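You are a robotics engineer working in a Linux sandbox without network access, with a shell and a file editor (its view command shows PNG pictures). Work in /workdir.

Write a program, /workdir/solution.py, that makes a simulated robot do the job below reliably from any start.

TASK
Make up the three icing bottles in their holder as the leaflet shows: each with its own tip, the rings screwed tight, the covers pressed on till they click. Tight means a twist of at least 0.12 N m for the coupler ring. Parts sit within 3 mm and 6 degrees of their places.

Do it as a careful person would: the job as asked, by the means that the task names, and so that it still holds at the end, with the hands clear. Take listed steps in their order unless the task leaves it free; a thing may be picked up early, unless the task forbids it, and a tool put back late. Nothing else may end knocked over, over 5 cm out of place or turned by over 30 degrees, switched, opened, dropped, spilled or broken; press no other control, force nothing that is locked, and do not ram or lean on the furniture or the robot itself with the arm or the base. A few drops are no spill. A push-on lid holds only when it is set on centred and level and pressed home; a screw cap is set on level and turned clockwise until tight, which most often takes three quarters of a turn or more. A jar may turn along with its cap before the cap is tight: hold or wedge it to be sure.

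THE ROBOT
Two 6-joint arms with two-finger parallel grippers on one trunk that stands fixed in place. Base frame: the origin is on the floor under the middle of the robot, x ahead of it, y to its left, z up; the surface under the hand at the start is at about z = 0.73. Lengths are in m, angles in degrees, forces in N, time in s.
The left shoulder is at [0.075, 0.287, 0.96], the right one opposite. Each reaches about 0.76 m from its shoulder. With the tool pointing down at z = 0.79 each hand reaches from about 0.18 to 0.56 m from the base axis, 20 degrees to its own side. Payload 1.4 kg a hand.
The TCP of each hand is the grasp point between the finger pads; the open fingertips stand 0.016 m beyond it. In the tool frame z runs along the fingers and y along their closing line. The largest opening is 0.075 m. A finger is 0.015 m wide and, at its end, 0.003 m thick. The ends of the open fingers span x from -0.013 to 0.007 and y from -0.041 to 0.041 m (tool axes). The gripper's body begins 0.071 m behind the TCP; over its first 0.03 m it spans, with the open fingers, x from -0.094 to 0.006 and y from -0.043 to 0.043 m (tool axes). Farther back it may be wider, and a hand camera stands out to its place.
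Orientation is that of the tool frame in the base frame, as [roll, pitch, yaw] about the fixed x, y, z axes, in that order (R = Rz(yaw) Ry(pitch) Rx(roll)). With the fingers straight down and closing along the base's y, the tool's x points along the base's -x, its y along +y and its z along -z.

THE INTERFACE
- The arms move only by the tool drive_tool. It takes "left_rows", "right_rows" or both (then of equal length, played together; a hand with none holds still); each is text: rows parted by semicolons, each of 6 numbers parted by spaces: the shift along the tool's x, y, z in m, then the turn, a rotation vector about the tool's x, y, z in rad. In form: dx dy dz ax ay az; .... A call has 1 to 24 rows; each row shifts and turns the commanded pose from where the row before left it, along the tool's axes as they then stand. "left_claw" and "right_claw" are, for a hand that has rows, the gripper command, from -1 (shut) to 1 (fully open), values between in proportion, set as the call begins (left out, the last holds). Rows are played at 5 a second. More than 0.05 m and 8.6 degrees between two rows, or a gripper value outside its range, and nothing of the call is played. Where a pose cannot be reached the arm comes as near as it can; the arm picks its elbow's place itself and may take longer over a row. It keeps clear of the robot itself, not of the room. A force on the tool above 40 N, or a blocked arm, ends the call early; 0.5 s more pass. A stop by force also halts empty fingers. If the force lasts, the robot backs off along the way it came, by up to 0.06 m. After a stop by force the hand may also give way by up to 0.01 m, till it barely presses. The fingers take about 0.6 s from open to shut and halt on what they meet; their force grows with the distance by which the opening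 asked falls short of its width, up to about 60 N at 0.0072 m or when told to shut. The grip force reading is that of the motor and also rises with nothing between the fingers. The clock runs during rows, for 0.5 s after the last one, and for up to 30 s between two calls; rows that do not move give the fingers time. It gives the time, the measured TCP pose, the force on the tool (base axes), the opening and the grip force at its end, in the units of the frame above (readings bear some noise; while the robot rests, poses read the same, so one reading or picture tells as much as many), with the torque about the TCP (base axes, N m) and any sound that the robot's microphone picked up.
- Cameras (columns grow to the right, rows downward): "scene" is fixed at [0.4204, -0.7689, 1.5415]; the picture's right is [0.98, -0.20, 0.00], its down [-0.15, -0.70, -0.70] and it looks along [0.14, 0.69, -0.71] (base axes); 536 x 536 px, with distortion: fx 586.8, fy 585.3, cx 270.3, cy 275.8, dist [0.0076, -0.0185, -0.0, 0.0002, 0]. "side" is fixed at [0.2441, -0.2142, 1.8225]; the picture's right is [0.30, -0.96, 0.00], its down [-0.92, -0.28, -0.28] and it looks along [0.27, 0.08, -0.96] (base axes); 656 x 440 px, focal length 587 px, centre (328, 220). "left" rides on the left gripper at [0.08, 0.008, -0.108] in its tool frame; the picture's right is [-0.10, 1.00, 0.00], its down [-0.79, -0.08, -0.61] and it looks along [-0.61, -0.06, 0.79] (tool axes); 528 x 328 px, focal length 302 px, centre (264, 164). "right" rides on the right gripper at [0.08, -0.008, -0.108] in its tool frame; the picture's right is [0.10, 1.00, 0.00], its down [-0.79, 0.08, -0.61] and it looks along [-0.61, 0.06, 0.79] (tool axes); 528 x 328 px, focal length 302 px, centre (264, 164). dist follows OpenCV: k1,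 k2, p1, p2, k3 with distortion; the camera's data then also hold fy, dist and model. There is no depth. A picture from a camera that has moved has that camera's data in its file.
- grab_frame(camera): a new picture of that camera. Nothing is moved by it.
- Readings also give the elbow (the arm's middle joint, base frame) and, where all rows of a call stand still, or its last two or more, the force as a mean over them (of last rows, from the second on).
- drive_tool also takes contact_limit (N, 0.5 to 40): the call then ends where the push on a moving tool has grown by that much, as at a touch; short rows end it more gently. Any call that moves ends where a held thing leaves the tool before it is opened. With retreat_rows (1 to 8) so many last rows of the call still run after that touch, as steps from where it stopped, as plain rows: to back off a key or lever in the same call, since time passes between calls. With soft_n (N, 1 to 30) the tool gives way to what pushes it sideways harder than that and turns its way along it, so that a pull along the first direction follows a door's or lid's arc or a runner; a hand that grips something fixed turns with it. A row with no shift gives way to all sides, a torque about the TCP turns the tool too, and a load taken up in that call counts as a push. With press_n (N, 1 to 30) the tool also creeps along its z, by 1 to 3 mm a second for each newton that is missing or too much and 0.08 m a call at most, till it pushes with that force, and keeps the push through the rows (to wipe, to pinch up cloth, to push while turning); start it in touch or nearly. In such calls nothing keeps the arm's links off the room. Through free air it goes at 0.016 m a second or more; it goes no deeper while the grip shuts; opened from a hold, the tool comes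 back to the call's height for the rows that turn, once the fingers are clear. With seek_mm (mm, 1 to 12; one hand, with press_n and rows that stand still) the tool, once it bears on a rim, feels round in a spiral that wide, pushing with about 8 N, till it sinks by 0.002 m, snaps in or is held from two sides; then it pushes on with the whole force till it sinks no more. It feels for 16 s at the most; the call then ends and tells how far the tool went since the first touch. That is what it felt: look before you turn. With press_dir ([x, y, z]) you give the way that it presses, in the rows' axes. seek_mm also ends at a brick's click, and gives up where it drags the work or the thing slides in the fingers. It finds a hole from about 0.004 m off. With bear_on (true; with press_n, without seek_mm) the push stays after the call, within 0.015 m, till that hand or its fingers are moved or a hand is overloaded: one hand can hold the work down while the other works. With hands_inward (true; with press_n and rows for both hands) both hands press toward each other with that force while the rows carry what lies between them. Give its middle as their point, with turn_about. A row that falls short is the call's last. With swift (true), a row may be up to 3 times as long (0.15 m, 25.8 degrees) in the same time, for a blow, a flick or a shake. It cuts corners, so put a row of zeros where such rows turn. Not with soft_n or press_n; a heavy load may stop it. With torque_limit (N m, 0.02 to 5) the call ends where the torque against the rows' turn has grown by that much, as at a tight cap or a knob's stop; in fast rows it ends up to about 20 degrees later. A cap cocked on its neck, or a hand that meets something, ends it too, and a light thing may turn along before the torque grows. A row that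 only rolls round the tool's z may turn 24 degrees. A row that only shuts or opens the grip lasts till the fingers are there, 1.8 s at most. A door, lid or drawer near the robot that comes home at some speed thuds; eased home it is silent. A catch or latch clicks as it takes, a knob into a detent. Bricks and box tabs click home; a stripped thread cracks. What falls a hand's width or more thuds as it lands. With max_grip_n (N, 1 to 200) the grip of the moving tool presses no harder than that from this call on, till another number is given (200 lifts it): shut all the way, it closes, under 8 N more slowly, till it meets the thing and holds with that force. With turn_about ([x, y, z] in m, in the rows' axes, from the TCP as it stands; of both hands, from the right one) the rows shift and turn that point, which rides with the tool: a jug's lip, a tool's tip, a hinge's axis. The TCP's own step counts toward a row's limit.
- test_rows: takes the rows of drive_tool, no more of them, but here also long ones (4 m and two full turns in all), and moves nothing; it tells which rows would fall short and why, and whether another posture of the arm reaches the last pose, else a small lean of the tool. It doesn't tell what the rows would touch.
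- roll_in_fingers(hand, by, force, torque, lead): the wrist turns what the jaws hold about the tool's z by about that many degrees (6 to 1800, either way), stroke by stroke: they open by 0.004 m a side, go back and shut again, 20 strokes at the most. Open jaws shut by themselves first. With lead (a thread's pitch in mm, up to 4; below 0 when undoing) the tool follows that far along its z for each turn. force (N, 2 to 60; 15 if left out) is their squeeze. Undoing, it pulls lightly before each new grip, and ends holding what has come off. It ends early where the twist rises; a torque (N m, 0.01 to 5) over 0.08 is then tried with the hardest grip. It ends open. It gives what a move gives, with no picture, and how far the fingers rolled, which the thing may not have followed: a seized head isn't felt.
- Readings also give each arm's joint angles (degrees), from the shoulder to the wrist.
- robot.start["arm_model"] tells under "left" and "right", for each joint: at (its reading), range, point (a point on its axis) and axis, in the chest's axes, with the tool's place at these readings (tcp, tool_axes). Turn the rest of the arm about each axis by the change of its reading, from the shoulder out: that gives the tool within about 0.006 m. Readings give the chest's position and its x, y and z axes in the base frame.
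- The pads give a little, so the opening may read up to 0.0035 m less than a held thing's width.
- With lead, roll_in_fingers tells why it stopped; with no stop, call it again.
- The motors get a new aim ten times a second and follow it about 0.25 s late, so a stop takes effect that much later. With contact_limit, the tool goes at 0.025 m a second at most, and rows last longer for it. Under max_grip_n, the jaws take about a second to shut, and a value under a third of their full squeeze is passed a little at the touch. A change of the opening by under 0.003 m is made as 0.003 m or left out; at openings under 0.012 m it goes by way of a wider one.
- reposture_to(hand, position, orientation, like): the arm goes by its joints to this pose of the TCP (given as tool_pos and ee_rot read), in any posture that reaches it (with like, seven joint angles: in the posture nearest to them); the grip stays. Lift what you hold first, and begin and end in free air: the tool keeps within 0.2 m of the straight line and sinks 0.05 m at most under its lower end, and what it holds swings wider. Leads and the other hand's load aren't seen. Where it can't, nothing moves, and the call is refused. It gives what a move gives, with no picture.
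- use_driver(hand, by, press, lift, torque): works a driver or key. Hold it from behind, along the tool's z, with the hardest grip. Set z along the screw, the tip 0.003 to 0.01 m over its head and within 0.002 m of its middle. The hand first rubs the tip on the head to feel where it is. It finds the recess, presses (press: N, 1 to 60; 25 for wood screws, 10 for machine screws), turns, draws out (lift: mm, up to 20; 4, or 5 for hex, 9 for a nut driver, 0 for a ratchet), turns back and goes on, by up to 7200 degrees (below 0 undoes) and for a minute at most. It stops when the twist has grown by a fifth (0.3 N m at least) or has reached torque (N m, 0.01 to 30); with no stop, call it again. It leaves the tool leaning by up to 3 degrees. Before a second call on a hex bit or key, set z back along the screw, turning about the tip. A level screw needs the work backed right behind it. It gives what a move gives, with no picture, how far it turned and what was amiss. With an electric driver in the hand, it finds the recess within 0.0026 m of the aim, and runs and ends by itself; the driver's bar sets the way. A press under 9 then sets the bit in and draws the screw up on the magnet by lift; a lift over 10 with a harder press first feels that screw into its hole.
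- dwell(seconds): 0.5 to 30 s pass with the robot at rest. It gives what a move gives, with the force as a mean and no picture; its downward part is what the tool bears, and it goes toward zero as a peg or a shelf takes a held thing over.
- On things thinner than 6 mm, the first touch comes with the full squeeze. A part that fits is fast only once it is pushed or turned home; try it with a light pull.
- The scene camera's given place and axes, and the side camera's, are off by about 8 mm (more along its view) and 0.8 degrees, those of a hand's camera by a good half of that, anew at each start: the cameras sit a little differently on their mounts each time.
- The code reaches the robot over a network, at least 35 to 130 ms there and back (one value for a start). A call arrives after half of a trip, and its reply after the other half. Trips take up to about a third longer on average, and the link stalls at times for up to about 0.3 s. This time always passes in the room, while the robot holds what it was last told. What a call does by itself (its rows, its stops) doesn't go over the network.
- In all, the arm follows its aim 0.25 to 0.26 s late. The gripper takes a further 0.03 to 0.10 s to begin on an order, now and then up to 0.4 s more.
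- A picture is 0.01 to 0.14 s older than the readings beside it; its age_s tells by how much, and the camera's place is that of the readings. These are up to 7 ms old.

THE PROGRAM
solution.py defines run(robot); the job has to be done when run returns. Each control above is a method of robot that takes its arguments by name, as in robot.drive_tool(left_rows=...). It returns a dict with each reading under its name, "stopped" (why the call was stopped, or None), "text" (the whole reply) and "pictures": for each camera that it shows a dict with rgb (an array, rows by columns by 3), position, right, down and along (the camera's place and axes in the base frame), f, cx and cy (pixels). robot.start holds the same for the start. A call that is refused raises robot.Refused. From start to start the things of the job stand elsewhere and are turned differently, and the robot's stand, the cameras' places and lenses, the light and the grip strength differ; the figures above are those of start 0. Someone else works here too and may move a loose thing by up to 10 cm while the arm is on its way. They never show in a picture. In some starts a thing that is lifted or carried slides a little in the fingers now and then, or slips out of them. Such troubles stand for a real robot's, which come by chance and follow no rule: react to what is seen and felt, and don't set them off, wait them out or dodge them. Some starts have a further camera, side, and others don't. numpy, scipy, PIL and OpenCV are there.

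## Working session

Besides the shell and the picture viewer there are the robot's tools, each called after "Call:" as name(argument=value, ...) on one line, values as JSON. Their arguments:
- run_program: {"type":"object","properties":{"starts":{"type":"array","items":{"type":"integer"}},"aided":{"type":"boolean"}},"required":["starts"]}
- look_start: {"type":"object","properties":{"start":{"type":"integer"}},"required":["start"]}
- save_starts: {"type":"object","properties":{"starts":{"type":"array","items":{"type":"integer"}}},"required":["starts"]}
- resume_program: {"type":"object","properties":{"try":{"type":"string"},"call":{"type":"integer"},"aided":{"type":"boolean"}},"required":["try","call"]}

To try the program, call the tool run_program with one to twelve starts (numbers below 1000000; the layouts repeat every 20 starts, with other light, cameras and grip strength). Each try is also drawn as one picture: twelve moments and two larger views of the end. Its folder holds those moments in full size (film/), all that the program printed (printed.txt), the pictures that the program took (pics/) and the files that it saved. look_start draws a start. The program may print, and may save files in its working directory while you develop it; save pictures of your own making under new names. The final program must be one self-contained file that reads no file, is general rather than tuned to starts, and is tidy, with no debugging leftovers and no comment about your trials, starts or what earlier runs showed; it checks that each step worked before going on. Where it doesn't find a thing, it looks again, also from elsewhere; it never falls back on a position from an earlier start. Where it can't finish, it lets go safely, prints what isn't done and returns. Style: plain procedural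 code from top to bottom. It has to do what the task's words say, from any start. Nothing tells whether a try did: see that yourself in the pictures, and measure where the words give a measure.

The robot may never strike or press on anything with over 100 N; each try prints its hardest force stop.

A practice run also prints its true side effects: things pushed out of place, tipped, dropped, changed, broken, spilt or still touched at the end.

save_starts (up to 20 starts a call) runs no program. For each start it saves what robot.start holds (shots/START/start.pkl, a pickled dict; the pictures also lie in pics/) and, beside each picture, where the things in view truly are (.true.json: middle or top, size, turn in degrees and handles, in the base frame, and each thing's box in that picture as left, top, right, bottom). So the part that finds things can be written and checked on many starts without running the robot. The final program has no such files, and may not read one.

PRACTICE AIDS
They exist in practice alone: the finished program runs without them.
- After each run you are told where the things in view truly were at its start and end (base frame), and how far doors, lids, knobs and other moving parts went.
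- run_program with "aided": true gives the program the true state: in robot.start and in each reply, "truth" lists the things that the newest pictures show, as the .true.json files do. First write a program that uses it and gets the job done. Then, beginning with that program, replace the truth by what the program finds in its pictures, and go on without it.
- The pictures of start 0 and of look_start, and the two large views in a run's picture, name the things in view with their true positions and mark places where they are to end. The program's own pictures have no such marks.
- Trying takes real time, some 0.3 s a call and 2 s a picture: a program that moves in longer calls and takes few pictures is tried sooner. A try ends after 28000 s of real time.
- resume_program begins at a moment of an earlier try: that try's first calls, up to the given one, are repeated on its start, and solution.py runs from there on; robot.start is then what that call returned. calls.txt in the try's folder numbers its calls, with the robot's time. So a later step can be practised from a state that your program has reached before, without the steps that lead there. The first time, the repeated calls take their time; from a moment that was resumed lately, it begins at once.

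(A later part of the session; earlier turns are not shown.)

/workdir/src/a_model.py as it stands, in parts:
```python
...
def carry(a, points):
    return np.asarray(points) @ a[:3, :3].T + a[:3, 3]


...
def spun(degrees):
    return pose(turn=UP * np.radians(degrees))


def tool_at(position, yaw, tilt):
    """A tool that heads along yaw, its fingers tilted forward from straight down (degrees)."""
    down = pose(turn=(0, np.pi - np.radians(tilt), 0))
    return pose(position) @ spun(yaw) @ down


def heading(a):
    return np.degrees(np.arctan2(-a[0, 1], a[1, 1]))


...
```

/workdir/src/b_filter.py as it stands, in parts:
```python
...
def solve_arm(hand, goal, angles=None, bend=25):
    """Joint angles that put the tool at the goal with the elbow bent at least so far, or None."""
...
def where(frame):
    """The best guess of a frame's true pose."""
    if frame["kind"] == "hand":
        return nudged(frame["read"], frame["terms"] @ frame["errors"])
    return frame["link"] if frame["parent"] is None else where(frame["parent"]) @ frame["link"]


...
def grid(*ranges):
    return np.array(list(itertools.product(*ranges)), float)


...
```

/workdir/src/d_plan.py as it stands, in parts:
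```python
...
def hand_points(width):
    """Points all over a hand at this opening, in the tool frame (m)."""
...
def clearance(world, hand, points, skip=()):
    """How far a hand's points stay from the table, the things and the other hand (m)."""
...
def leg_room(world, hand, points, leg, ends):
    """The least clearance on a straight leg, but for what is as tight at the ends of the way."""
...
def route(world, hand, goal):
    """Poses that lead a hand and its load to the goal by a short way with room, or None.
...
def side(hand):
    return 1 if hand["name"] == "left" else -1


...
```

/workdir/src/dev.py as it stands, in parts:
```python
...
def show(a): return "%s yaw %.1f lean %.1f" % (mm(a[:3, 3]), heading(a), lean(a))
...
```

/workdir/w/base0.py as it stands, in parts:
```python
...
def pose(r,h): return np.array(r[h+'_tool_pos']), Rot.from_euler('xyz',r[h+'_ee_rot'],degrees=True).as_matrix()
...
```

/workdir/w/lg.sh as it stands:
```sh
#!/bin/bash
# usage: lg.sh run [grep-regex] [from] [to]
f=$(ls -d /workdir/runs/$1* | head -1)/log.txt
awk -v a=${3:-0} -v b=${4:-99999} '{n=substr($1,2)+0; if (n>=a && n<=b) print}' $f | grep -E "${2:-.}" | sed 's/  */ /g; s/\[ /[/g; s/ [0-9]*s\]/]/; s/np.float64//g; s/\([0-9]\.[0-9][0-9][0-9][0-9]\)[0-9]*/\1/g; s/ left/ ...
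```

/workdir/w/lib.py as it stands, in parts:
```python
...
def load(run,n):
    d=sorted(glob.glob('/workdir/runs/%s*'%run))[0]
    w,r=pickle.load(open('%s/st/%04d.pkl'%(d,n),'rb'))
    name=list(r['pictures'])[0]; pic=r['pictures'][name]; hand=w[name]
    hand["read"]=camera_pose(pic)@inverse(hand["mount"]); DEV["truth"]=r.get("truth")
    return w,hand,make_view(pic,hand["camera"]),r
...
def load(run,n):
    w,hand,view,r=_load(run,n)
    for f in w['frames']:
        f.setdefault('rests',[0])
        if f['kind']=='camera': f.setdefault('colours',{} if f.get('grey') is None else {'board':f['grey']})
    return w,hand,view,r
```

```bash
cd /workdir && W=230 w/lg.sh 049_start420 . 480 640 | cut -c1-230 | head -120
```

```text
[482] TROUBLE the ring 3 slipped out
[484] free_hands (2) done
[484] PART ring 3 cp 484
[486] look look_for_missing R [0.1 1.2 0.2] [0.1 -0.2 0.2] ho:62 bo:77 r1:74 r2:77 c1:86 c2:87 c3:88 yb:73 bt:64 gb:73 st:84 1.5s
[486] find (0) ring 3 beat 0.00 -> 0.88 r3 est [466.2 -185.2 746.1] lean 180.0 true-est [-0.2 -0.8 -0.1] yaw -24.0 tilt 180
[487] watch (1) [426.3 -53.2 842. ] yaw -69.8 lean 130.5
[488] look search L [1. 0.2 0.2] [-0. -0.1 0.1] ho:60 bo:80 r1:58 r2:68 r3:65 c1:87 c2:90 c3:92 yb:70 bt:74 1.0s
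[488] r3 est [466.1 -185.2 746.1] lean 180.0 true-est [-0.1 -0.8 -0.1] yaw -24.0 tilt 180
[488] find (0) ring 3 beat 0.65 -> {} r3 est [466.1 -185.2 746.1] lean 180.0 true-est [-0.1 -0.8 -0.1] yaw -24.0 tilt 180
[488] search (4) r3 est [466.1 -185.2 746.1] lean 180.0 true-est [-0.1 -0.8 -0.1] yaw -24.0 tilt 180
[490] plan_carry (0) ring 3 None
[490] plan_rescue (0) ring 3 at [473.2 -184.3 754.2] yaw -0.0 lean 180.0: R hold 1 [474.3 -190.4 756.6] yaw 100.0 lean 155.0
[493] look take R [2.1 1.9 -0.8] [0. 0. 0.] ho:65 bo:84 r1:93 r3:81 yb:71 1.0s
[493] r3 est [466.8 -184.7 746.1] lean 180.0 true-est [-0.8 -1.3 -0.1] yaw -24.0 tilt 180
[495] look take R [1. 1.2 -0.1] [0. 0.2 -0. ] ho:60 bo:84 r1:83 r3:79 0.8s
[495] r3 est [467. -184.6 746.1] lean 180.0 true-est [-1. -1.4 -0.1] yaw -24.0 tilt 180
[497] settle (1) R at [474.7 -190.8 756.9] yaw 100.1 lean 155.2 miss [0.6 0.7 -0.3] [0.1 0.1 -0.1] lag [0.1 1.2 -1.5] [0.4 -0.2 0.1] F [-0.4, 0.6, 0.7] w 49.7 g 0.1
[498] set_jaws (1) R at [475. -190.2 756.3] yaw 100.1 lean 155.1 lag [-0.2 0.5 -0.9] [0.2 -0.1 0.1] F [0.5, -0.2, 0.3] w 37.0 g 8.1
[499] set_jaws (1) R at [475. -190.3 756.3] yaw 100.1 lean 155.1 lag [-0.2 0.6 -0.9] [0.2 -0.1 0.1] F [0.2, 0.3, 0.8] w 36.7 g 16.1
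[501] look take R [0.6 1.6 -0.4] [-0.1 -0. 0.2] ho:61 bo:75 r1:83 r3:74 yb:79 1.1s
[501] r3 est [465.4 -184.6 760.5] lean 178.6 true-est [-0.4 -1.4 0.5] yaw -24.0 tilt 180
[503] look set_down R [1. 1.1 -0.5] [-0. -0. 0.] ho:64 bo:82 r1:91 r3:68 yb:68 1.2s
[503] r3 est [464. -185.1 800.1] lean 178.2 true-est [-1. -0.9 0.9] yaw -24.0 tilt 179
[503] plan_set_down (0) [320. -150. 758.6] yaw 90.0 lean 140.0 load [320.1 -149.5 752.5] yaw -23.7 lean 113.7
[505] look set_down R [1. 1.9 -0.4] [0. -0.1 0.1] bo:82 r1:87 r3:68 1.3s
[505] r3 est [313.6 -157.3 770.3] lean 114.5 true-est [0.4 -1.7 -2.3] yaw -17.0 tilt 117
[520] lower (15) bearing 17.1 R at [320.7 -150.7 759.9] yaw 90.8 lean 139.3 miss [-0.7 0.7 -2.5] [0.7 0.1 -0.8] lag [-1.9 0.9 -17.2] [2. -0.2 -1.1] F [-0.2, 2.2, 6.4] w 36.7 g 15.5
[526] look look_for_missing R [0.7 1. 0.3] [-0. -0.2 -0.1] ho:64 bo:65 r1:71 c1:90 c3:89 yb:78 0.8s
[526] find (0) ring 3 beat 0.00 -> 0.84 r3 est [314.1 -175.5 738.2] lean 180.0 true-est [-0.1 0.5 -0.2] yaw -35.0 tilt 180
[526] watch (0) [322.5 369.1 951.3] yaw -5.4 lean 159.6
[527] look search L [0.2 -0.7 -0.7] [0.2 -0.1 -0. ] ho:60 bo:78 r2:75 yb:81 gb:69 st:80 pb:66 gt:70 5.2s
[527] r3 est [314.1 -175.5 738.2] lean 180.0 true-est [-0.1 0.5 -0.2] yaw -35.0 tilt 180
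[527] find (0) ring 3 beat 1.00 -> {} r3 est [314.1 -175.5 738.2] lean 180.0 true-est [-0.1 0.5 -0.2] yaw -35.0 tilt 180
[527] search (3) r3 est [314.1 -175.5 738.2] lean 180.0 true-est [-0.1 0.5 -0.2] yaw -35.0 tilt 180
[528] plan_carry (0) ring 3 None
[528] plan_rescue (0) ring 3 at [321.5 -175. 746.2] yaw -0.0 lean 180.0: R hold 1 [315.5 -172.8 748.5] yaw 160.0 lean 145.0
[532] look take R [0.4 0.7 -0.7] [0. 0.2 0.1] bo:84 r3:77 0.8s
[532] r3 est [312.7 -174.9 738.2] lean 180.0 true-est [1.3 -0.1 -0.2] yaw -35.0 tilt 180
[533] REPLY drive_tool None ["right hand out of reach, approached as far as the arm can: row 4 (row 4: the arm would meet the robot's body; short by 0.005 m and 0.0 degrees)"]
[535] look take R [-0.1 1.5 -0.4] [0.1 0. 0. ] bo:73 r3:78 0.8s
[535] r3 est [312.3 -174.4 738.2] lean 180.0 true-est [1.7 -0.6 -0.2] yaw -35.0 tilt 180
[536] REPLY drive_tool None ["right hand out of reach, approached as far as the arm can: row 1 (row 1: the arm would meet the robot's body; short by 0.004 m and 0.0 degrees)"]
[538] REPLY drive_tool None ["right hand out of reach, approached as far as the arm can: row 1 (row 1: the arm would meet the robot's body; short by 0.004 m and 0.0 degrees)"]
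[540] REPLY drive_tool None ["right hand out of reach, approached as far as the arm can: row 1 (row 1: the arm would meet the robot's body; short by 0.005 m and 0.0 degrees)"]
[542] REPLY drive_tool None ["right hand out of reach, approached as far as the arm can: row 1 (row 1: the arm would meet the robot's body; short by 0.005 m and 0.0 degrees)"]
[544] REPLY drive_tool None ["right hand out of reach, approached as far as the arm can: row 1 (row 1: the arm would meet the robot's body; short by 0.005 m and 0.0 degrees)"]
[546] REPLY drive_tool None ["right hand out of reach, approached as far as the arm can: row 1 (row 1: the arm would meet the robot's body; short by 0.005 m and 0.0 degrees)"]
[548] REPLY drive_tool None ["right hand out of reach, approached as far as the arm can: row 1 (row 1: the arm would meet the robot's body; short by 0.005 m and 0.0 degrees)"]
[550] REPLY drive_tool None ["right hand out of reach, approached as far as the arm can: row 1 (row 1: the arm would meet the robot's body; short by 0.005 m and 0.0 degrees)"]
[552] REPLY drive_tool None ["right hand out of reach, approached as far as the arm can: row 1 (row 1: the arm would meet the robot's body; short by 0.005 m and 0.0 degrees)"]
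[554] REPLY drive_tool None ["right hand out of reach, approached as far as the arm can: row 1 (row 1: the arm would meet the robot's body; short by 0.005 m and 0.0 degrees)"]
[556] REPLY drive_tool None ["right hand out of reach, approached as far as the arm can: row 1 (row 1: the arm would meet the robot's body; short by 0.004 m and 0.0 degrees)"]
[558] REPLY drive_tool None ["right hand out of reach, approached as far as the arm can: row 1 (row 1: the arm would meet the robot's body; short by 0.004 m and 0.0 degrees)"]
[560] REPLY drive_tool None ["right hand out of reach, approached as far as the arm can: row 1 (row 1: the arm would meet the robot's body; short by 0.005 m and 0.0 degrees)"]
[562] REPLY drive_tool None ["right hand out of reach, approached as far as the arm can: row 1 (row 1: the arm would meet the robot's body; short by 0.005 m and 0.0 degrees)"]
[564] REPLY drive_tool None ["right hand out of reach, approached as far as the arm can: row 1 (row 1: the arm would meet the robot's body; short by 0.005 m and 0.0 degrees)"]
[566] REPLY drive_tool None ["right hand out of reach, approached as far as the arm can: row 1 (row 1: the arm would meet the robot's body; short by 0.005 m and 0.0 degrees)"]
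[568] REPLY drive_tool None ["right hand out of reach, approached as far as the arm can: row 1 (row 1: the arm would meet the robot's body; short by 0.004 m and 0.0 degrees)"]
[569] TROUBLE the R hand does not get to its place
[571] REPLY drive_tool None ["right hand out of reach, approached as far as the arm can: row 1 (row 1: the arm would meet the robot's body; short by 0.011 m and 0.0 degrees)"]
[572] free_hands (3) done
[572] PART ring 3 cp 572
[574] plan_carry (0) ring 3 None
[574] plan_rescue (0) ring 3 at [319.6 -173.8 746.2] yaw 0.0 lean 180.0: R hold 1 [318.5 -180.1 748.5] yaw -100.0 lean 145.0
[577] find (0) cover 1 beat 0.62 -> 0.87 c1 est [447.8 -285.1 747.9] lean 0.0 true-est [-0.8 0.1 0.1] yaw 180.0 tilt 0
[577] look take R [-0.6 1. 2.7] [0.1 -0.4 0.2] bo:85 r1:90 r3:79 c1:86 1.5s
[577] r3 est [312.8 -174.3 738.2] lean 180.0 true-est [1.2 -0.7 -0.2] yaw -35.0 tilt 180
[579] look take R [-0.5 1.5 0.4] [-0.3 -0. 0.1] bo:82 r1:74 r3:74 1.1s
[579] r3 est [313. -174.4 738.2] lean 180.0 true-est [1. -0.6 -0.2] yaw -35.0 tilt 180
[587] settle (7) R at [318.5 -180.2 749.6] yaw -99.9 lean 144.5 miss [0.7 0.1 -1.1] [-0.5 -0.1 -0.1] lag [4.8 -1.8 -8.8] [-2.8 -0.2 0. ] F [-4.9, -6.2, 10.5] w 51.4 g 0.0
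[588] set_jaws (1) R at [320.7 -179.9 749.9] yaw -100.3 lean 144.6 lag [2.5 -2.1 -9.1] [-2.7 -0.1 0.4] F [-1.4, -2.1, 6.6] w 36.0 g 9.7
[589] set_jaws (1) R at [320.7 -179.9 749.9] yaw -100.3 lean 144.6 lag [2.5 -2.1 -9.1] [-2.7 -0.1 0.4] F [-0.7, -3.0, 6.5] w 36.0 g 9.6
[591] look take R [-0.7 0.9 0.4] [-0.1 -0.1 0. ] bo:85 r1:88 r3:66 c1:90 1.0s
[591] r3 est [314.9 -173.6 758.7] lean 179.3 true-est [1.1 -1.4 -0.7] yaw -34.0 tilt 179
[593] find (0) holder beat 0.29 -> {} ho est [532. 35. 761.] lean 0.0 true-est [0. -0. 0.] yaw -90.0 tilt 0
[593] look set_down R [-1. 1.2 0.2] [-0. 0. 0.1] ho:13 bo:84 r1:89 r3:60 c1:89 1.7s
[593] r3 est [312.7 -173. 802.5] lean 179.4 true-est [0.3 -1. -0.5] yaw -34.0 tilt 179
[593] plan_set_down (0) [320. -150. 755.5] yaw 45.0 lean 130.0 load [321.9 -147.8 749.7] yaw -158.1 lean 94.4
[596] look set_down R [0.6 -0.6 0.9] [0.1 -0. -0.3] ho:60 bo:76 r1:53 r3:63 yb:86 gb:61 st:67 pb:67 gt:78 1.3s
[596] r3 est [320.6 -144.8 768.2] lean 94.0 true-est [0.4 -0.2 -0.2] yaw 132.0 tilt 94
[603] lower (7) bearing -0.5 R at [319.5 -149.8 755.1] yaw 45.1 lean 130.1 miss [0.5 -0.2 -0.6] [0. -0.1 -0.1] lag [0.2 0.7 0.5] [0.2 0.5 0.2] F [-0.3, -0.7, -0.2] w 36.0 g 9.6
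[606] TROUBLE no free way for the R hand
[608] REPLY drive_tool None ["right hand out of reach, approached as far as the arm can: row 3 (row 3: the arm would meet the robot's body; short by 0.011 m and 0.0 degrees)"]
[609] free_hands (3) done
[609] PART ring 3 cp 609
[609] TROUBLE no free way for the R hand
[611] REPLY drive_tool None ["right hand out of reach, approached as far as the arm can: row 1 (row 1: the arm would meet the robot's body; short by 0.011 m and 0.0 degrees)"]
[612] free_hands (3) done
[612] PART ring 3 cp 612
[612] TROUBLE no free way for the R hand
[614] REPLY drive_tool None ["right hand out of reach, approached as far as the arm can: row 1 (row 1: the arm would meet the robot's body; short by 0.011 m and 0.0 degrees)"]
[615] free_hands (3) done
[615] PART ring 3 cp 615
[615] TROUBLE no free way for the R hand
[617] REPLY drive_tool None ["right hand out of reach, approached as far as the arm can: row 1 (row 1: the arm would meet the robot's body; short by 0.011 m and 0.0 degrees)"]
[618] free_hands (3) done
[618] PART ring 3 cp 618
[618] TROUBLE no free way for the R hand
[620] REPLY drive_tool None ["right hand out of reach, approached as far as the arm can: row 1 (row 1: the arm would meet the robot's body; short by 0.011 m and 0.0 degrees)"]
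[621] free_hands (3) done
[621] PART ring 3 cp 621
[621] TROUBLE no free way for the R hand
[623] REPLY drive_tool None ["right hand out of reach, approached as far as the arm can: row 1 (row 1: the arm would meet the robot's body; short by 0.011 m and 0.0 degrees)"]
[624] free_hands (3) done
[624] PART ring 3 cp 624
[624] TROUBLE no free way for the R hand
[626] REPLY drive_tool None ["right hand out of reach, approached as far as the arm can: row 1 (row 1: the arm would meet the robot's body; short by 0.012 m and 0.0 degrees)"]
[627] free_hands (3) done
[627] PART ring 3 cp 627
[627] TROUBLE no free way for the R hand
[629] REPLY drive_tool None ["right hand out of reach, approached as far as the arm can: row 1 (row 1: the arm would meet the robot's body; short by 0.011 m and 0.0 degrees)"]
[630] free_hands (3) done
[630] PART ring 3 cp 630
[630] TROUBLE no free way for the R hand
[632] REPLY drive_tool None ["right hand out of reach, approached as far as the arm can: row 1 (row 1: the arm would meet the robot's body; short by 0.012 m and 0.0 degrees)"]
[633] free_hands (3) done
[633] TROUBLE no free way for the R hand
[633] END
```

```bash
cd /workdir && cat w/lg.sh; cat w/lib2.py; cat w/cat.py w/pc.py
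```

```text
#!/bin/bash
# usage: lg.sh run [grep-regex] [from] [to]
f=$(ls -d /workdir/runs/$1* | head -1)/log.txt
awk -v a=${3:-0} -v b=${4:-99999} '{n=substr($1,2)+0; if (n>=a && n<=b) print}' $f | grep -E "${2:-.}" | sed 's/  */ /g; s/\[ /[/g; s/ [0-9]*s\]/]/; s/np.float64//g; s/\([0-9]\.[0-9][0-9][0-9][0-9]\)[0-9]*/\1/g; s/ left/ L/; s/ right/ R/' | cut -c1-${W:-200}
exec(open('/workdir/w/lib.py').read())
def crop(w,view,thing,k=6,half=45,extra=None):
    eye=where(view['camera']); c=project(view,eye,carry(where(thing),UP*0.02))
    x0,y0=int(c[0]-half),int(c[1]-half)
    M=np.float32([[k,0,-k*x0+(k-1)/2],[0,k,-k*y0+(k-1)/2]])
    im=cv2.warpAffine(view['image'].clip(0,255).astype(np.uint8),M,(2*half*k,2*half*k),flags=cv2.INTER_CUBIC)
    raw=im.copy()
    for u in project(view,eye,carry(where(thing),visible_outline(w,view,thing)[0])):
        cv2.circle(im,tuple(int(round(v)) for v in M@np.r_[u,1]),1,(255,0,0),-1)
    if extra is not None:
        old=thing['link']; thing['link']=inverse(where(thing['parent']))@extra if thing['parent'] else extra
        for u in project(view,eye,carry(where(thing),visible_outline(w,view,thing)[0])):
            cv2.circle(im,tuple(int(round(v)) for v in M@np.r_[u,1]),1,(0,255,0),-1)
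        thing['link']=old
    return np.vstack([raw[::-1,::-1,::-1],im[::-1,::-1,::-1]])
def true_pose(w,thing,H=None):
    c=carry(where(thing),UP*0.021)
    T=[t for t in DEV['truth'] if 'piping' in t['name']]
    Hs=[t for t in DEV['truth'] if 'holder' in t['name']]
    H=pose((.532,.035,.738))
    t=min(T,key=lambda t:norm(np.array(t['centre'])-c))
    return where(w['holder'])@inverse(H)@pose(np.array(t['centre'])-UP*0.021)
import re,os
def true_centre(w,thing):
    word={"bottle":"icing bottle","tip":"piping","ring":"ring","cover":"cover"}[thing['kind']]
    h={"bottle":.0555,"tip":.021,"ring":.008,"cover":.01}[thing['kind']]
    c=carry(where(thing),UP*h); M=where(w['holder'])@inverse(pose((.532,.035,.738)))
    T=[t for t in DEV['truth'] if word in t['name']]
    if not T: return None,None
    t=min(T,key=lambda t:norm(carry(M,np.array(t['centre']))-c))
    return carry(M,np.array(t['centre']))-c,t['tilt']
def crop_at(w,view,point,k=6,half=25):
    eye=where(view['camera']); c=project(view,eye,np.array(point,float))
    if not in_picture(view,c): return np.zeros((2*half*k,2*half*k,3),np.uint8)
    x0,y0=int(c[0]-half),int(c[1]-half)
    M=np.float32([[k,0,-k*x0+(k-1)/2],[0,k,-k*y0+(k-1)/2]])
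    return np.ascontiguousarray(cv2.warpAffine(view['image'].clip(0,255).astype(np.uint8),M,(2*half*k,2*half*k),flags=cv2.INTER_CUBIC)[::-1,::-1,::-1])
def sheet(ims,cols):
    while len(ims)%cols: ims.append(ims[0]*0)
    cv2.imwrite('/workdir/w/m.png',np.vstack([np.hstack(ims[i:i+cols]) for i in range(0,len(ims),cols)]))
def to_est(w,p): return carry(where(w['holder'])@inverse(pose((.532,.035,.738))),np.array(p,float))
def nearest_thing(w,kind,p):
    ts=[t for t in w['frames'] if t['kind']==kind]
    lost=[t for t in ts if not t['known']]
    near=min(ts,key=lambda t:norm(where(t)[:2,3]-p[:2]))
    return near if norm(where(near)[:2,3]-p[:2])<0.03 or not lost else lost[0]
import sys,cv2,numpy as np,glob
# usage: cat.py run cols scale prefix...
d=glob.glob('/workdir/runs/%s*'%sys.argv[1])[0]; cols=int(sys.argv[2]); s=float(sys.argv[3])
ims=[]
for p in sys.argv[4:]:
    f=sorted(glob.glob('%s/ov/%04d*'%(d,int(p))))[0]; im=cv2.imread(f); im=cv2.resize(im,None,fx=s,fy=s,interpolation=cv2.INTER_AREA)
    cv2.putText(im,f.split('/')[-1][:-4],(4,14),0,.5,(0,255,0),1); ims.append(im)
while len(ims)%cols: ims.append(ims[0]*0)
cv2.imwrite('/workdir/w/m.png',np.vstack([np.hstack(ims[i:i+cols]) for i in range(0,len(ims),cols)]))
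import sys,glob,cv2,numpy as np,pickle
# pc.py run cols scale calls... : raw pictures from st/
d=sorted(glob.glob('/workdir/runs/%s*'%sys.argv[1]))[0]; cols=int(sys.argv[2]); s=float(sys.argv[3]); ims=[]
for n in sys.argv[4:]:
    r=pickle.load(open('%s/st/%04d.pkl'%(d,int(n)),'rb'))[1]
    im=cv2.resize(list(r['pictures'].values())[0]['rgb'][::-1,::-1,::-1],None,fx=s,fy=s,interpolation=cv2.INTER_CUBIC)
    cv2.putText(im,n,(5,18),0,0.6,(0,255,255),1); ims.append(im)
while len(ims)%cols: ims.append(0*ims[0])
cv2.imwrite('/workdir/w/m.png',np.vstack([np.hstack(ims[i:i+cols]) for i in range(0,len(ims),cols)]))
```

```bash
cd /workdir && cat w/lib.py; cat > w/t70.py <<'EOF'
exec(open('/workdir/w/lib2.py').read())
for n in ('0572','0609','0615'):
    w,_,_=pickle.load(open('/workdir/runs/049_start420/cp_%s.pkl'%n,'rb'))
    h=w['right']; print(n, show(where(h)), h['angles'], h['width']); print(h['limits'].T)
    print('left', show(where(w['left'])))
    goal=tool_at((0.32, 0.37 * side(h), 0.95), -5 * side(h), 20)
    print(route(w,h,goal) is not None, solve_arm(h,goal), solve_arm(h,goal,h['angles']))
    start=where(h); points=hand_points(h['width'])
    ends = [(at, clearance(w, h, carry(at, points))) for at in (start, goal)]
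    print([e[1] for e in ends])
    for back, lift in grid((0, 0.04, 0.1), (0, 0.02, 0.04, 0.07, 0.1, 0.13, 0.17, 0.21)):
        via = pose(carry(spun(heading(start)), (-back, 0, lift))) @ start
        print(back,lift,round(leg_room(w,h,points,(start,via),ends),3),solve_arm(h,via,h['angles']))
EOF
python3 w/t70.py | head -90
```

```text
import sys,glob,pickle,copy
src="".join(open('/workdir/src/'+f).read() for f in ("a_model.py","b_filter.py","c_move.py","d_look.py","d_plan.py","e_work.py","dev.py"))
exec(src)
def load(run,n):
    d=sorted(glob.glob('/workdir/runs/%s*'%run))[0]
    w,r=pickle.load(open('%s/st/%04d.pkl'%(d,n),'rb'))
    name=list(r['pictures'])[0]; pic=r['pictures'][name]; hand=w[name]
    hand["read"]=camera_pose(pic)@inverse(hand["mount"]); DEV["truth"]=r.get("truth")
    return w,hand,make_view(pic,hand["camera"]),r
def free(w,hand,mm_=6,deg=2):
    s=hand["slots"][-6:]; w["doubt"][s,s]+=spread(mm_,deg)
class Fake:
    def __init__(s): s.reply=None
    def grab_frame(s,camera): return s.reply
def step(world,f):
    """put the recorded readings and picture of file f into world; gives the hand"""
    w,r=pickle.load(open(f,'rb')); rep={}
    for n in HANDS:
        h=w[n]; rep[n+"_tool_pos"]=h["read"][:3,3]; rep[n+"_ee_rot"]=Rotation.from_matrix(h["read"][:3,:3]).as_euler("xyz",degrees=True)
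        rep[n+"_joint angles"]=np.insert(h["angles"],2,0); rep[n+"_width"]=h["width"]; rep[n+"_moment"]=np.zeros(3)
    rep["text"]=""; world.setdefault("clicks",0)
    take_readings(world,rep); world["robot"]=Fake(); world["robot"].reply=r; DEV["truth"]=r.get("truth")
    return world[list(r["pictures"])[0]]
def json_truth():
    T = [("marble bottle holder", .532, .035, -90), ("bottle board", .522, .035, -90), ("pink icing bottle", .582, .335, -84), ("green icing bottle", .542, .235, -99), ("yellow icing bottle", .472, .335, -76),
         ("gold piping tip", .597, -.15, -90), ("black piping tip", .522, -.15, -90), ("silver piping tip", .447, -.15, -90)] + [(n, x, y, -90) for n, y in (("coupler ring", -.22), ("tip cover", -.285)) for x in (.447, .522, .597)]
    return [dict(name=n, centre=[x, y, 0], yaw=a, foot_top_z=[.73 if "board" in n else .738]) for n, x, y, a in T]

def add_things(world):
    names = ["board", "holder"] + [f"{kind} {number}" for kind in ("ring", "cover") for number in "123"]
    for colour, (finish, _) in LEAFLET.items(): names += [colour + " bottle", finish + " tip"]
    for name in names:
        kind = next(word for word in name.split() if word in BALLS)
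        world[name] = add_frame(world, np.zeros(6), kind=kind, name=name, known=False, parent=None, link=pose((0.5, 0, TABLE)))
    return names
def short(n): return "".join(x[0] for x in n.split()) if " " in n else n[:2]
_load=load
def load(run,n):
    w,hand,view,r=_load(run,n)
    for f in w['frames']:
        f.setdefault('rests',[0])
        if f['kind']=='camera': f.setdefault('colours',{} if f.get('grey') is None else {'board':f['grey']})
    return w,hand,view,r
0572 [ 312.3 -172.   761.8] yaw 160.4 lean 145.7 [  52.7   28.5  153.3  -12.3  121.7 -111.7] 0.0516
[[-142.  -82.    8.  -82.    8. -112.]
 [ 167.  112.  169.   82.  172.  112.]]
left [322.5 368.8 950.8] yaw -5.4 lean 159.6
True [-16.2  -8.6 119.1  50.8  82.9 -20.1] [-16.2  -8.6 119.1  50.8  82.9 -20.1]
[np.float64(0.006610227369671594), np.float64(0.17509375651085124)]
0.0 0.0 0.02 [  53.    28.1  152.7  -12.3  122.6 -110.9]
0.0 0.02 0.02 [  53.    21.8  152.8   -6.   122.6 -110.9]
0.0 0.04 0.02 [  53.    15.7  152.4    0.5  122.6 -110.9]
0.0 0.07 0.02 [  53.     7.3  150.8   10.4  122.6 -110.9]
0.0 0.1 0.02 [  53.     0.3  148.1   20.2  122.6 -110.9]
0.0 0.13 0.02 [  53.    -5.4  144.5   29.5  122.6 -110.9]
0.0 0.17 0.02 [  53.   -10.9  138.6   40.8  122.6 -110.9]
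0.0 0.21 0.02 [  53.   -14.1  131.5   51.2  122.6 -110.9]
0.04 0.0 0 None
0.04 0.02 0 None
0.04 0.04 0 None
0.04 0.07 0 None
0.04 0.1 0 None
0.04 0.13 0 None
0.04 0.17 0 None
0.04 0.21 0 None
0.1 0.0 0.005 None
0.1 0.02 0 None
0.1 0.04 0 None
0.1 0.07 0 None
0.1 0.1 0 None
0.1 0.13 0 None
0.1 0.17 0 None
0.1 0.21 0 None
0609 [ 284.8 -182.5  795.8] yaw 44.5 lean 129.1 [ 17.7   2.  174.4 -42.9  69.3 -18.9] 0.0521
[[-142.  -82.    8.  -82.    8. -112.]
 [ 167.  112.  169.   82.  172.  112.]]
left [322.3 368.9 950.6] yaw -5.4 lean 159.7
False [-16.2  -8.6 119.1  50.8  82.9 -20.1] [-16.2  -8.6 119.1  50.8  82.9 -20.1]
[np.float64(0.03696078962867416), np.float64(0.17510758567238272)]
0.0 0.0 0 None
0.0 0.02 0 None
0.0 0.04 0 None
0.0 0.07 0 [ 17.8 -29.3 165.6  -4.3  70.2 -18.3]
0.0 0.1 0 [ 17.8 -35.  160.1   7.   70.2 -18.3]
0.0 0.13 0 [ 17.8 -38.2 154.1  16.1  70.2 -18.3]
0.0 0.17 0 [ 17.8 -39.7 145.5  26.3  70.2 -18.3]
0.0 0.21 0 [ 17.8 -39.3 136.2  35.1  70.2 -18.3]
0.04 0.0 0 None
0.04 0.02 0 None
0.04 0.04 0 None
0.04 0.07 0 None
0.04 0.1 0 [  9.5 -48.  163.2  19.2  64.2 -24.5]
0.04 0.13 0 [  9.4 -49.4 156.6  27.3  64.1 -24.5]
0.04 0.17 0 [  9.5 -49.3 147.5  36.2  64.2 -24.5]
0.04 0.21 0 [  9.5 -47.4 137.9  44.   64.2 -24.5]
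0.1 0.0 0 None
0.1 0.02 0 None
0.1 0.04 0 None
0.1 0.07 0 None
0.1 0.1 0 [-15.2 -60.5 162.6  45.3  48.4 -47.5]
0.1 0.13 0 [-15.2 -59.5 155.7  51.4  48.4 -47.6]
0.1 0.17 0 [-15.2 -57.1 146.2  58.4  48.4 -47.6]
0.1 0.21 0 [-15.3 -53.7 136.3  65.   48.3 -47.6]
0615 [ 284.7 -182.7  795.7] yaw 44.5 lean 129.2 [ 17.7   2.  174.5 -42.8  69.3 -18.9] 0.0521
[[-142.  -82.    8.  -82.    8. -112.]
 [ 167.  112.  169.   82.  172.  112.]]
left [322.3 368.9 950.6] yaw -5.4 lean 159.7
False [-16.2  -8.6 119.1  50.8  82.9 -20.1] [-16.2  -8.6 119.1  50.8  82.9 -20.1]
[np.float64(0.03715879553958134), np.float64(0.17510758567238272)]
0.0 0.0 0 None
0.0 0.02 0 None
0.0 0.04 0 None
0.0 0.07 0 [ 17.8 -29.2 165.6  -4.2  70.3 -18.3]
0.0 0.1 0 [ 17.8 -35.  160.1   7.1  70.3 -18.3]
0.0 0.13 0 [ 17.8 -38.1 154.1  16.2  70.3 -18.3]
0.0 0.17 0 [ 17.8 -39.7 145.4  26.4  70.3 -18.3]
0.0 0.21 0 [ 17.8 -39.2 136.1  35.2  70.3 -18.3]
0.04 0.0 0 None
0.04 0.02 0 None
0.04 0.04 0 None
0.04 0.07 0 None
0.04 0.1 0 [  9.5 -47.9 163.2  19.3  64.2 -24.5]
0.04 0.13 0 [  9.4 -49.4 156.6  27.4  64.1 -24.6]
0.04 0.17 0 [  9.5 -49.2 147.4  36.3  64.2 -24.5]
0.04 0.21 0 [  9.5 -47.4 137.8  44.1  64.2 -24.5]
0.1 0.0 0 None
0.1 0.02 0 None
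0.1 0.04 0 None
0.1 0.07 0 None
0.1 0.1 0 [-15.2 -60.4 162.6  45.4  48.4 -47.6]
0.1 0.13 0 [-15.2 -59.5 155.7  51.4  48.4 -47.6]
0.1 0.17 0 [-15.2 -57.  146.2  58.5  48.4 -47.6]
0.1 0.21 0 [-15.3 -53.6 136.3  65.   48.4 -47.7]
```

```bash
cd /workdir && python3 - <<'EOF'
import pickle
s=pickle.load(open('shots/0/start.pkl','rb'))
print(s['arm_model']['right']); print(s.keys())
EOF
grep -h "would meet" runs/*/log.txt | wc -l; grep -l "would meet" runs/*/log.txt; grep -h "out of reach" runs/*/log.txt | sed 's/.*(row [0-9]*: //; s/; short.*//' | sort | uniq -c
```

```text
{'at': [-38.65, 4.59, 0.0, 91.73, 83.27, 90.45, -38.48], 'range': [[-148.0, 173.0], [-88.0, 118.0], [0.0, 0.0], [2.0, 175.0], [-88.0, 88.0], [2.0, 178.0], [-118.0, 118.0]], 'point': [[0.06, -0.3, -0.0409], [0.0756, -0.3125, 0.0], [0.0756, -0.3125, 0.0], [0.0921, -0.3257, 0.2632], [0.2875, -0.4819, 0.2958], [0.3187, -0.5069, 0.2221], [0.2879, -0.4826, 0.1865]], 'axis': [[0.0, 0.0, 1.0], [0.6245, 0.781, 0.0], [0.0, 0.0, 0.0], [0.6245, 0.781, 0.0], [0.6245, 0.781, 0.0], [-0.781, 0.6245, -0.0071], [0.0007, -0.0106, -0.9999]], 'slides': [False, False, False, False, False, False, False], 'tcp': [0.244, -0.4839, 0.0555], 'tool_axes': [[-1.0, 0.0029, -0.0007], [0.0029, 0.9999, -0.0106], [0.0007, -0.0106, -0.9999]]}
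dict_keys(['stopped', 'text', 'clock', 'left_tool_pos', 'left_ee_rot', 'left_ft_force', 'left_moment', 'left_width', 'left_finger_force', 'left_joint angles', 'left_elbow', 'right_tool_pos', 'right_ee_rot', 'right_ft_force', 'right_moment', 'right_width', 'right_finger_force', 'right_joint angles', 'right_elbow', 'chest position', 'chest axes', 'pictures', 'arm_model'])
36
runs/007_start0/log.txt
runs/039_start410/log.txt
runs/039_start411/log.txt
runs/039_start412/log.txt
runs/039_start413/log.txt
runs/049_start420/log.txt
runs/049_start422/log.txt
runs/049_start423/log.txt
      2 the arm can't take that pose from this posture
      1 the arm would meet the other arm
     35 the arm would meet the robot's body
```

```bash
cd /workdir && for r in 039_start410 039_start411 039_start412 039_start413 049_start422 049_start423; do echo == $r; W=260 w/lg.sh $r | grep -B3 -A2 "would meet" | grep -v "true-est" | cut -c1-260 | head -14; done
```

```text
== 039_start410
[210] look set_down R [-0.3 0.1 0.4] [-0. 0. 0.] ho:75 bo:89 r1:79 r3:88 c1:93 c2:93 yb:71 bt:74 gb:69 st:61 pb:71 gt:84 1.0s
[210] plan_set_down (0) [320. -150. 756.3] yaw 90.0 lean 140.0 load [320.1 -154.2 733.2] yaw -90.2 lean 13.2
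[213] REPLY drive_tool None ["left hand out of reach, approached as far as the arm can: row 6 (row 6: the arm would meet the robot's body; short by 0.006 m and 0.0 degrees)"]
[214] watch (2) [222.9 324.7 946.8] yaw -6.1 lean 156.3
[215] look set_down R [1.8 0.7 -0.8] [-0. 0.2 -0.1] bo:89 r2:89 bt:74 st:60 0.9s
== 039_start411
[265] look set_down R [-0.6 -0.1 -1.2] [-0. -0.1 0.1] ho:66 bo:86 r1:71 r2:90 r3:82 c1:87 c2:89 c3:91 yb:73 gb:62 st:75 pb:58 gt:74 1.1s
[265] plan_set_down (0) [320. -150. 758.2] yaw 90.0 lean 140.0 load [319.7 -152.5 733.3] yaw -89.9 lean 13.5
[268] REPLY drive_tool None ["left hand out of reach, approached as far as the arm can: row 6 (row 6: the arm would meet the robot's body; short by 0.021 m and 2.0 degrees)"]
[269] watch (2) [251.3 274.6 935.6] yaw -10.0 lean 153.1
[270] look set_down R [1.5 -0.8 2.4] [-0.1 -0.4 0.1] bo:83 r2:87 st:80 1.3s
== 039_start412
[251] look set_down R [1.2 0.2 -0.9] [-0. -0.1 -0.1] ho:79 bo:83 yb:88 gb:74 st:72 pb:72 1.1s
[251] plan_set_down (0) [320. -150. 757.3] yaw 90.0 lean 140.0 load [320.1 -151.3 734.3] yaw -90.4 lean 17.8
[254] REPLY drive_tool None ["left hand out of reach, approached as far as the arm can: row 6 (row 6: the arm would meet the robot's body; short by 0.027 m and 2.0 degrees)"]
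[255] watch (2) [253. 291.1 935.2] yaw -9.2 lean 153.6
[256] look set_down R [2.8 -0.8 0.5] [-0.1 -0.1 -0.1] bo:91 r3:90 st:79 0.8s
--
[380] look set_down R [1.1 -0.3 -0.9] [-0.1 -0. 0. ] ho:74 bo:88 r1:95 r2:94 yb:82 gb:72 st:78 pb:83 gt:63 1.1s
[380] plan_set_down (0) [320. -150. 757.2] yaw 90.0 lean 140.0 load [320.1 -150. 735.7] yaw -90.8 lean 23.5
[383] REPLY drive_tool None ["left hand out of reach, approached as far as the arm can: row 6 (row 6: the arm would meet the robot's body; short by 0.029 m and 2.0 degrees)"]
[384] watch (2) [252.2 290.1 937.1] yaw -8.9 lean 154.2
[385] look set_down R [2.7 -0.5 0.5] [-0. -0.1 -0.1] bo:90 r3:91 gt:63 0.8s
== 039_start413
[214] look set_down R [-1.2 -0.9 -0.4] [-0.1 -0.1 0.1] ho:71 bo:85 r2:76 r3:95 yb:62 bt:65 gb:66 st:82 gt:67 1.0s
[214] plan_set_down (0) [320. -150. 757.] yaw 90.0 lean 140.0 load [320. -149.7 735.5] yaw -89.4 lean 22.8
[217] REPLY drive_tool None ["left hand out of reach, approached as far as the arm can: row 6 (row 6: the arm would meet the robot's body; short by 0.017 m and 1.0 degrees)"]
[218] watch (2) [247.9 287.9 930.7] yaw -9.1 lean 155.3
[219] look set_down R [0.3 0.2 -2.7] [0.3 0.5 -0.4] bo:84 r2:90 bt:64 st:78 1.0s
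== 049_start422
[1051] look look_for_missing R [-0.3 0.7 -0.4] [0.1 0.1 0.1] ho:56 bo:75 r1:71 r3:68 c1:90 yb:65 bt:76 gb:68 pb:63 gt:62 0.8s
[1054] look look_for_missing L [-0.4 0.2 0.1] [0. -0. -0.] ho:75 bo:81 r1:82 r2:80 r3:76 c1:92 c2:94 yb:76 gb:74 st:85 pb:75 gt:75 0.9s
[1055] REPLY drive_tool None ["right hand out of reach, approached as far as the arm can: row 7 (row 7: the arm would meet the robot's body; short by 0.016 m and 4.0 degrees)"]
[1056] watch (2) [310.3 -325.1 852.5] yaw 18.0 lean 133.7
== 049_start423
[1131] look take R [0.8 0.2 -0.7] [0.2 -0.2 -0.2] ho:76 bo:93 r2:69 r3:78 c2:93 c3:75 yb:83 bt:90 gb:65 2.0s
[1131] TROUBLE the cover 3 is not where it was
[1133] REPLY drive_tool None ["right hand out of reach, approached as far as the arm can: row 2 (row 2: the arm would meet the robot's body; short by 0.012 m and 0.0 degrees)"]
[1134] free_hands (3) done
[1134] PART cover 3 cp 1134
```

```bash
cd /workdir && cat > w/t71.py <<'EOF'
exec(open('/workdir/w/lib2.py').read())
def joints(hand, angles):
    moved, points = hand["chest"], []
    for point, axis, change in zip(hand["points"], hand["axes"], np.radians(angles - hand["zero"])):
        points.append(carry(moved, point))
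        turn = pose(turn=axis * change); turn[:3, 3] = point - turn[:3, :3] @ point
        moved = moved @ turn
    return np.array(points)
w,_,_=pickle.load(open('/workdir/runs/049_start420/cp_0572.pkl','rb'))
for name,p,yaw,ln in (('right',(312.3,-172,761.8),160.4,-34.3),('right',(284.8,-182.5,795.8),44.5,50.9),('left',(222.9,324.7,946.8),-6.1,23.7),('left',(251.3,274.6,935.6),-10,26.9),('right',(310.3,-325.1,852.5),18,46.3)):
    h=dict(w[name]); h['limits']=h['limits']+(-6,6)
    g=tool_at(np.array(p)/1000,yaw,ln); a=solve_arm(h,g)
    print(name,p,a); 
    if a is not None: print(mm(joints(h,a))[2:], mm(carry(g,(0.086,0,-0.116))), mm(carry(g,(-0.094,0,-0.08))))
import collections
rows=[]
for d in sorted(glob.glob('/workdir/runs/049_*')):
    for f in sorted(glob.glob(d+'/ov/*')):
        n=int(f.split('/')[-1][:4]); tag=f.split('/')[-1][5:-4]
        if n%3: continue
        w,r=pickle.load(open('%s/st/%04d.pkl'%(d,n),'rb'))
        h=w['left' if tag[0]=='l' else 'right']
        J=joints(h,h['angles'])
        rows.append((tag[2:],h['angles'][2],J[3:,0].min(),np.hypot(J[3:,0],J[3:,1]).min(),d[-3:],n))
by=collections.defaultdict(list)
for r in rows: by[r[0]].append(r[1:])
for k,v in by.items():
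    v2=np.array([x[:3] for x in v]); print(k,len(v),'elbow max %.0f p95 %.0f'%(v2[:,0].max(),np.percentile(v2[:,0],95)),'wrist x min %.3f'%v2[:,1].min(),'r min %.3f'%v2[:,2].min(), v[v2[:,2].argmin()][3:])
EOF
python3 w/t71.py
```

```text
right (312.3, -172, 761.8) [  52.9   28.1  152.8  -12.5  122.5 -110.9]
[[ 147.  -184.9 1192.8]
 [ 180.8 -140.2  946.9]
 [ 213.2  -97.5  882.3]
 [ 208.5 -135.1  845.2]] [ 317.6 -173.9  906.1] [ 196.7 -130.8  774.9]
right (284.8, -182.5, 795.8) [ 17.    1.  174.2 -42.7  69.  -18.2]
[[  83.5 -292.8 1223.9]
 [ 160.4 -269.3  984.8]
 [ 238.1 -245.6  964. ]
 [ 232.1 -234.2  912.5]] [ 181.9 -283.6  802.2] [ 282.8 -184.5  919.2]
left (222.9, 324.7, 946.8) [-11.4 -37.7 137.8  57.2  83.1 -16.1]
[[ -78.3  272.1 1168.9]
 [ 168.4  321.7 1185. ]
 [ 232.2  334.6 1132. ]
 [ 210.6  325.9 1084.4]] [  98.2  338.  1018.4] [ 276.5  319.  1057.8]
left (251.3, 274.6, 935.6) [  7.  -34.3 140.   47.5  88.6  -2.7]
[[ -67.6  315.6 1178. ]
 [ 182.6  284.9 1169.8]
 [ 250.8  276.6 1121.7]
 [ 231.5  278.1 1072.3]] [ 124.1  297.  1000.1] [ 298.2  266.3 1049.5]
right (310.3, -325.1, 852.5) [-17.7 -21.8 161.9  -0.5  65.  -26.4]
[[ -14.2 -276.3 1205.1]
 [ 179.3 -338.1 1055.6]
 [ 253.6 -362.  1024.8]
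 [ 249.2 -344.9  974.7]] [ 174.  -369.4  870.5] [ 317.1 -322.9  975.7]
look_for_missing 79 elbow max 117 p95 116 wrist x min 0.295 r min 0.317 ('417', 147)
put 185 elbow max 129 p95 125 wrist x min 0.291 r min 0.330 ('416', 141)
check_seated 101 elbow max 131 p95 122 wrist x min 0.279 r min 0.317 ('503', 174)
take 160 elbow max 151 p95 142 wrist x min 0.210 r min 0.245 ('423', 585)
reach_around 1 elbow max 48 p95 48 wrist x min 0.498 r min 0.511 ('321', 354)
screw_down 28 elbow max 60 p95 59 wrist x min 0.471 r min 0.472 ('321', 585)
press_home 4 elbow max 64 p95 63 wrist x min 0.467 r min 0.471 ('321', 936)
search 15 elbow max 163 p95 138 wrist x min 0.188 r min 0.255 ('422', 597)
set_down 18 elbow max 149 p95 138 wrist x min 0.209 r min 0.262 ('423', 1155)
```

```bash
cd /workdir && W=200 w/lg.sh 049_start417 "FAULT|TROUBLE|PART|find|search|END" | head -40; cat runs/049_start417/printed.txt; ls runs/049_start417 | head -30; ls runs/049_start417/film
```

```text
[14] find (0) holder beat 0.00 -> 0.84 ho est [532. 35. 761.] lean 0.0 true-est [-0. 0. 0.] yaw -90.0 tilt 0
[14] find (0) board beat 0.00 -> 0.79 bo est [521. 35.4 734. ] lean 0.0 true-est [1. -0.4 -0. ] yaw -90.0 tilt 0
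[14] find (0) ring 1 beat 0.00 -> 0.84 r1 est [522.2 -220.1 746. ] lean 0.0 true-est [-0.2 0.1 0. ] yaw 180.0 tilt 0
[14] find (0) ring 2 beat 0.00 -> 0.84 r2 est [447.4 -220.3 746. ] lean 0.0 true-est [-0.4 0.3 0. ] yaw 180.0 tilt 0
[14] find (0) ring 3 beat 0.00 -> 0.84 r3 est [597.2 -220. 746. ] lean 0.0 true-est [-0.2 0. 0. ] yaw 180.0 tilt 0
[14] find (0) cover 1 beat 0.00 -> 0.93 c1 est [522.3 -284.8 748. ] lean 0.0 true-est [-0.3 -0.2 0. ] yaw 180.0 tilt 0
[14] find (0) cover 2 beat 0.00 -> 0.95 c2 est [447.4 -285.1 748. ] lean 0.0 true-est [-0.4 0.1 0. ] yaw 180.0 tilt 0
[14] find (0) cover 3 beat 0.00 -> 0.93 c3 est [597.3 -284.4 748. ] lean 0.0 true-est [-0.3 -0.6 0. ] yaw 180.0 tilt 0
[14] find (0) black tip beat 0.00 -> 0.88 bt est [522. -149.8 759. ] lean 0.0 true-est [0. -0.2 0. ] yaw -90.0 tilt 0
[14] find (0) green bottle beat 0.00 -> 0.84 gb est [541.6 235.8 793.5] lean 0.0 true-est [0.4 -0.8 -0.5] yaw -99.0 tilt 0
[14] find (0) silver tip beat 0.00 -> 0.78 st est [447.3 -149.8 759. ] lean 0.0 true-est [-0.3 -0.2 0. ] yaw -90.0 tilt 0
[14] find (0) pink bottle beat 0.00 -> 0.73 pb est [581.1 336. 793.5] lean 0.0 true-est [0.9 -1. -0.5] yaw -84.0 tilt 0
[14] find (0) gold tip beat 0.00 -> 0.82 gt est [596.3 -149.3 759. ] lean 0.0 true-est [0.7 -0.7 0. ] yaw -90.0 tilt 0
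[16] find (0) yellow bottle beat 0.00 -> 0.87 yb est [471.3 336.4 793.5] lean 0.0 true-est [0.7 -1.4 -0.5] yaw -76.0 tilt 0
[26] PART yellow bottle cp 26
[40] find (0) black tip beat 0.63 -> {} bt est [521.5 -149.9 759. ] lean 0.0 true-est [0.5 -0.1 0. ] yaw -90.0 tilt 0
[70] PART green bottle cp 70
[113] PART pink bottle cp 113
[127] FAULT drop pink bottle
[133] TROUBLE the pink bottle slipped out
[135] PART pink bottle cp 135
[186] END
Stopped: not found: pink bottle
Not done: pink bottle onto the holder, black tip onto the yellow bottle, silver tip onto the green bottle, gold tip onto the pink bottle, ring 3 onto the yellow bottle, ring 1 onto the green bottle, ring 2 onto the pink bottle, cover 3 onto the yellow bottle, cover 1 onto the green bottle, cover 2 onto the pink bottle
calls.txt
cp_0026.pkl
cp_0070.pkl
cp_0113.pkl
cp_0135.pkl
film
film.png
log.txt
ov
pics
printed.txt
solution.py
st
00_0s.png
01_17s.png
02_56s.png
03_87s.png
04_110s.png
05_136s.png
06_165s.png
07_194s.png
08_231s.png
09_303s.png
10_367s.png
11_431s.png
```

```bash
cd /workdir && ls runs/049_start417/ov | tail -26 | tr '\n' ' '; python3 w/pc.py 049_start417 2 1.5 137 139 141 143 145 147 2>&1 | tail -1
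```

```text
0120_l_take.jpg 0127_l_take.jpg 0137_l_look_for_missing.jpg 0139_l_look_for_missing.jpg 0141_l_look_for_missing.jpg 0143_l_look_for_missing.jpg 0145_l_look_for_missing.jpg 0147_l_look_for_missing.jpg 0149_l_look_for_missing.jpg 0151_l_look_for_missing.jpg 0154_r_look_for_missing.jpg 0156_r_look_for_missing.jpg 0158_r_look_for_missing.jpg 0160_r_look_for_missing.jpg 0162_r_look_for_missing.jpg 0164_r_look_for_missing.jpg 0166_r_look_for_missing.jpg 0168_r_look_for_missing.jpg 0171_l_look_for_missing.jpg 0173_l_look_for_missing.jpg 0175_l_look_for_missing.jpg 0177_l_look_for_missing.jpg 0179_l_look_for_missing.jpg 0181_l_look_for_missing.jpg 0183_l_look_for_missing.jpg 0185_l_look_for_missing.jpg 
```

```bash
cd /workdir && python3 w/pc.py 049_start417 2 1.5 137 139 141 143
```

```text
(no output)
```

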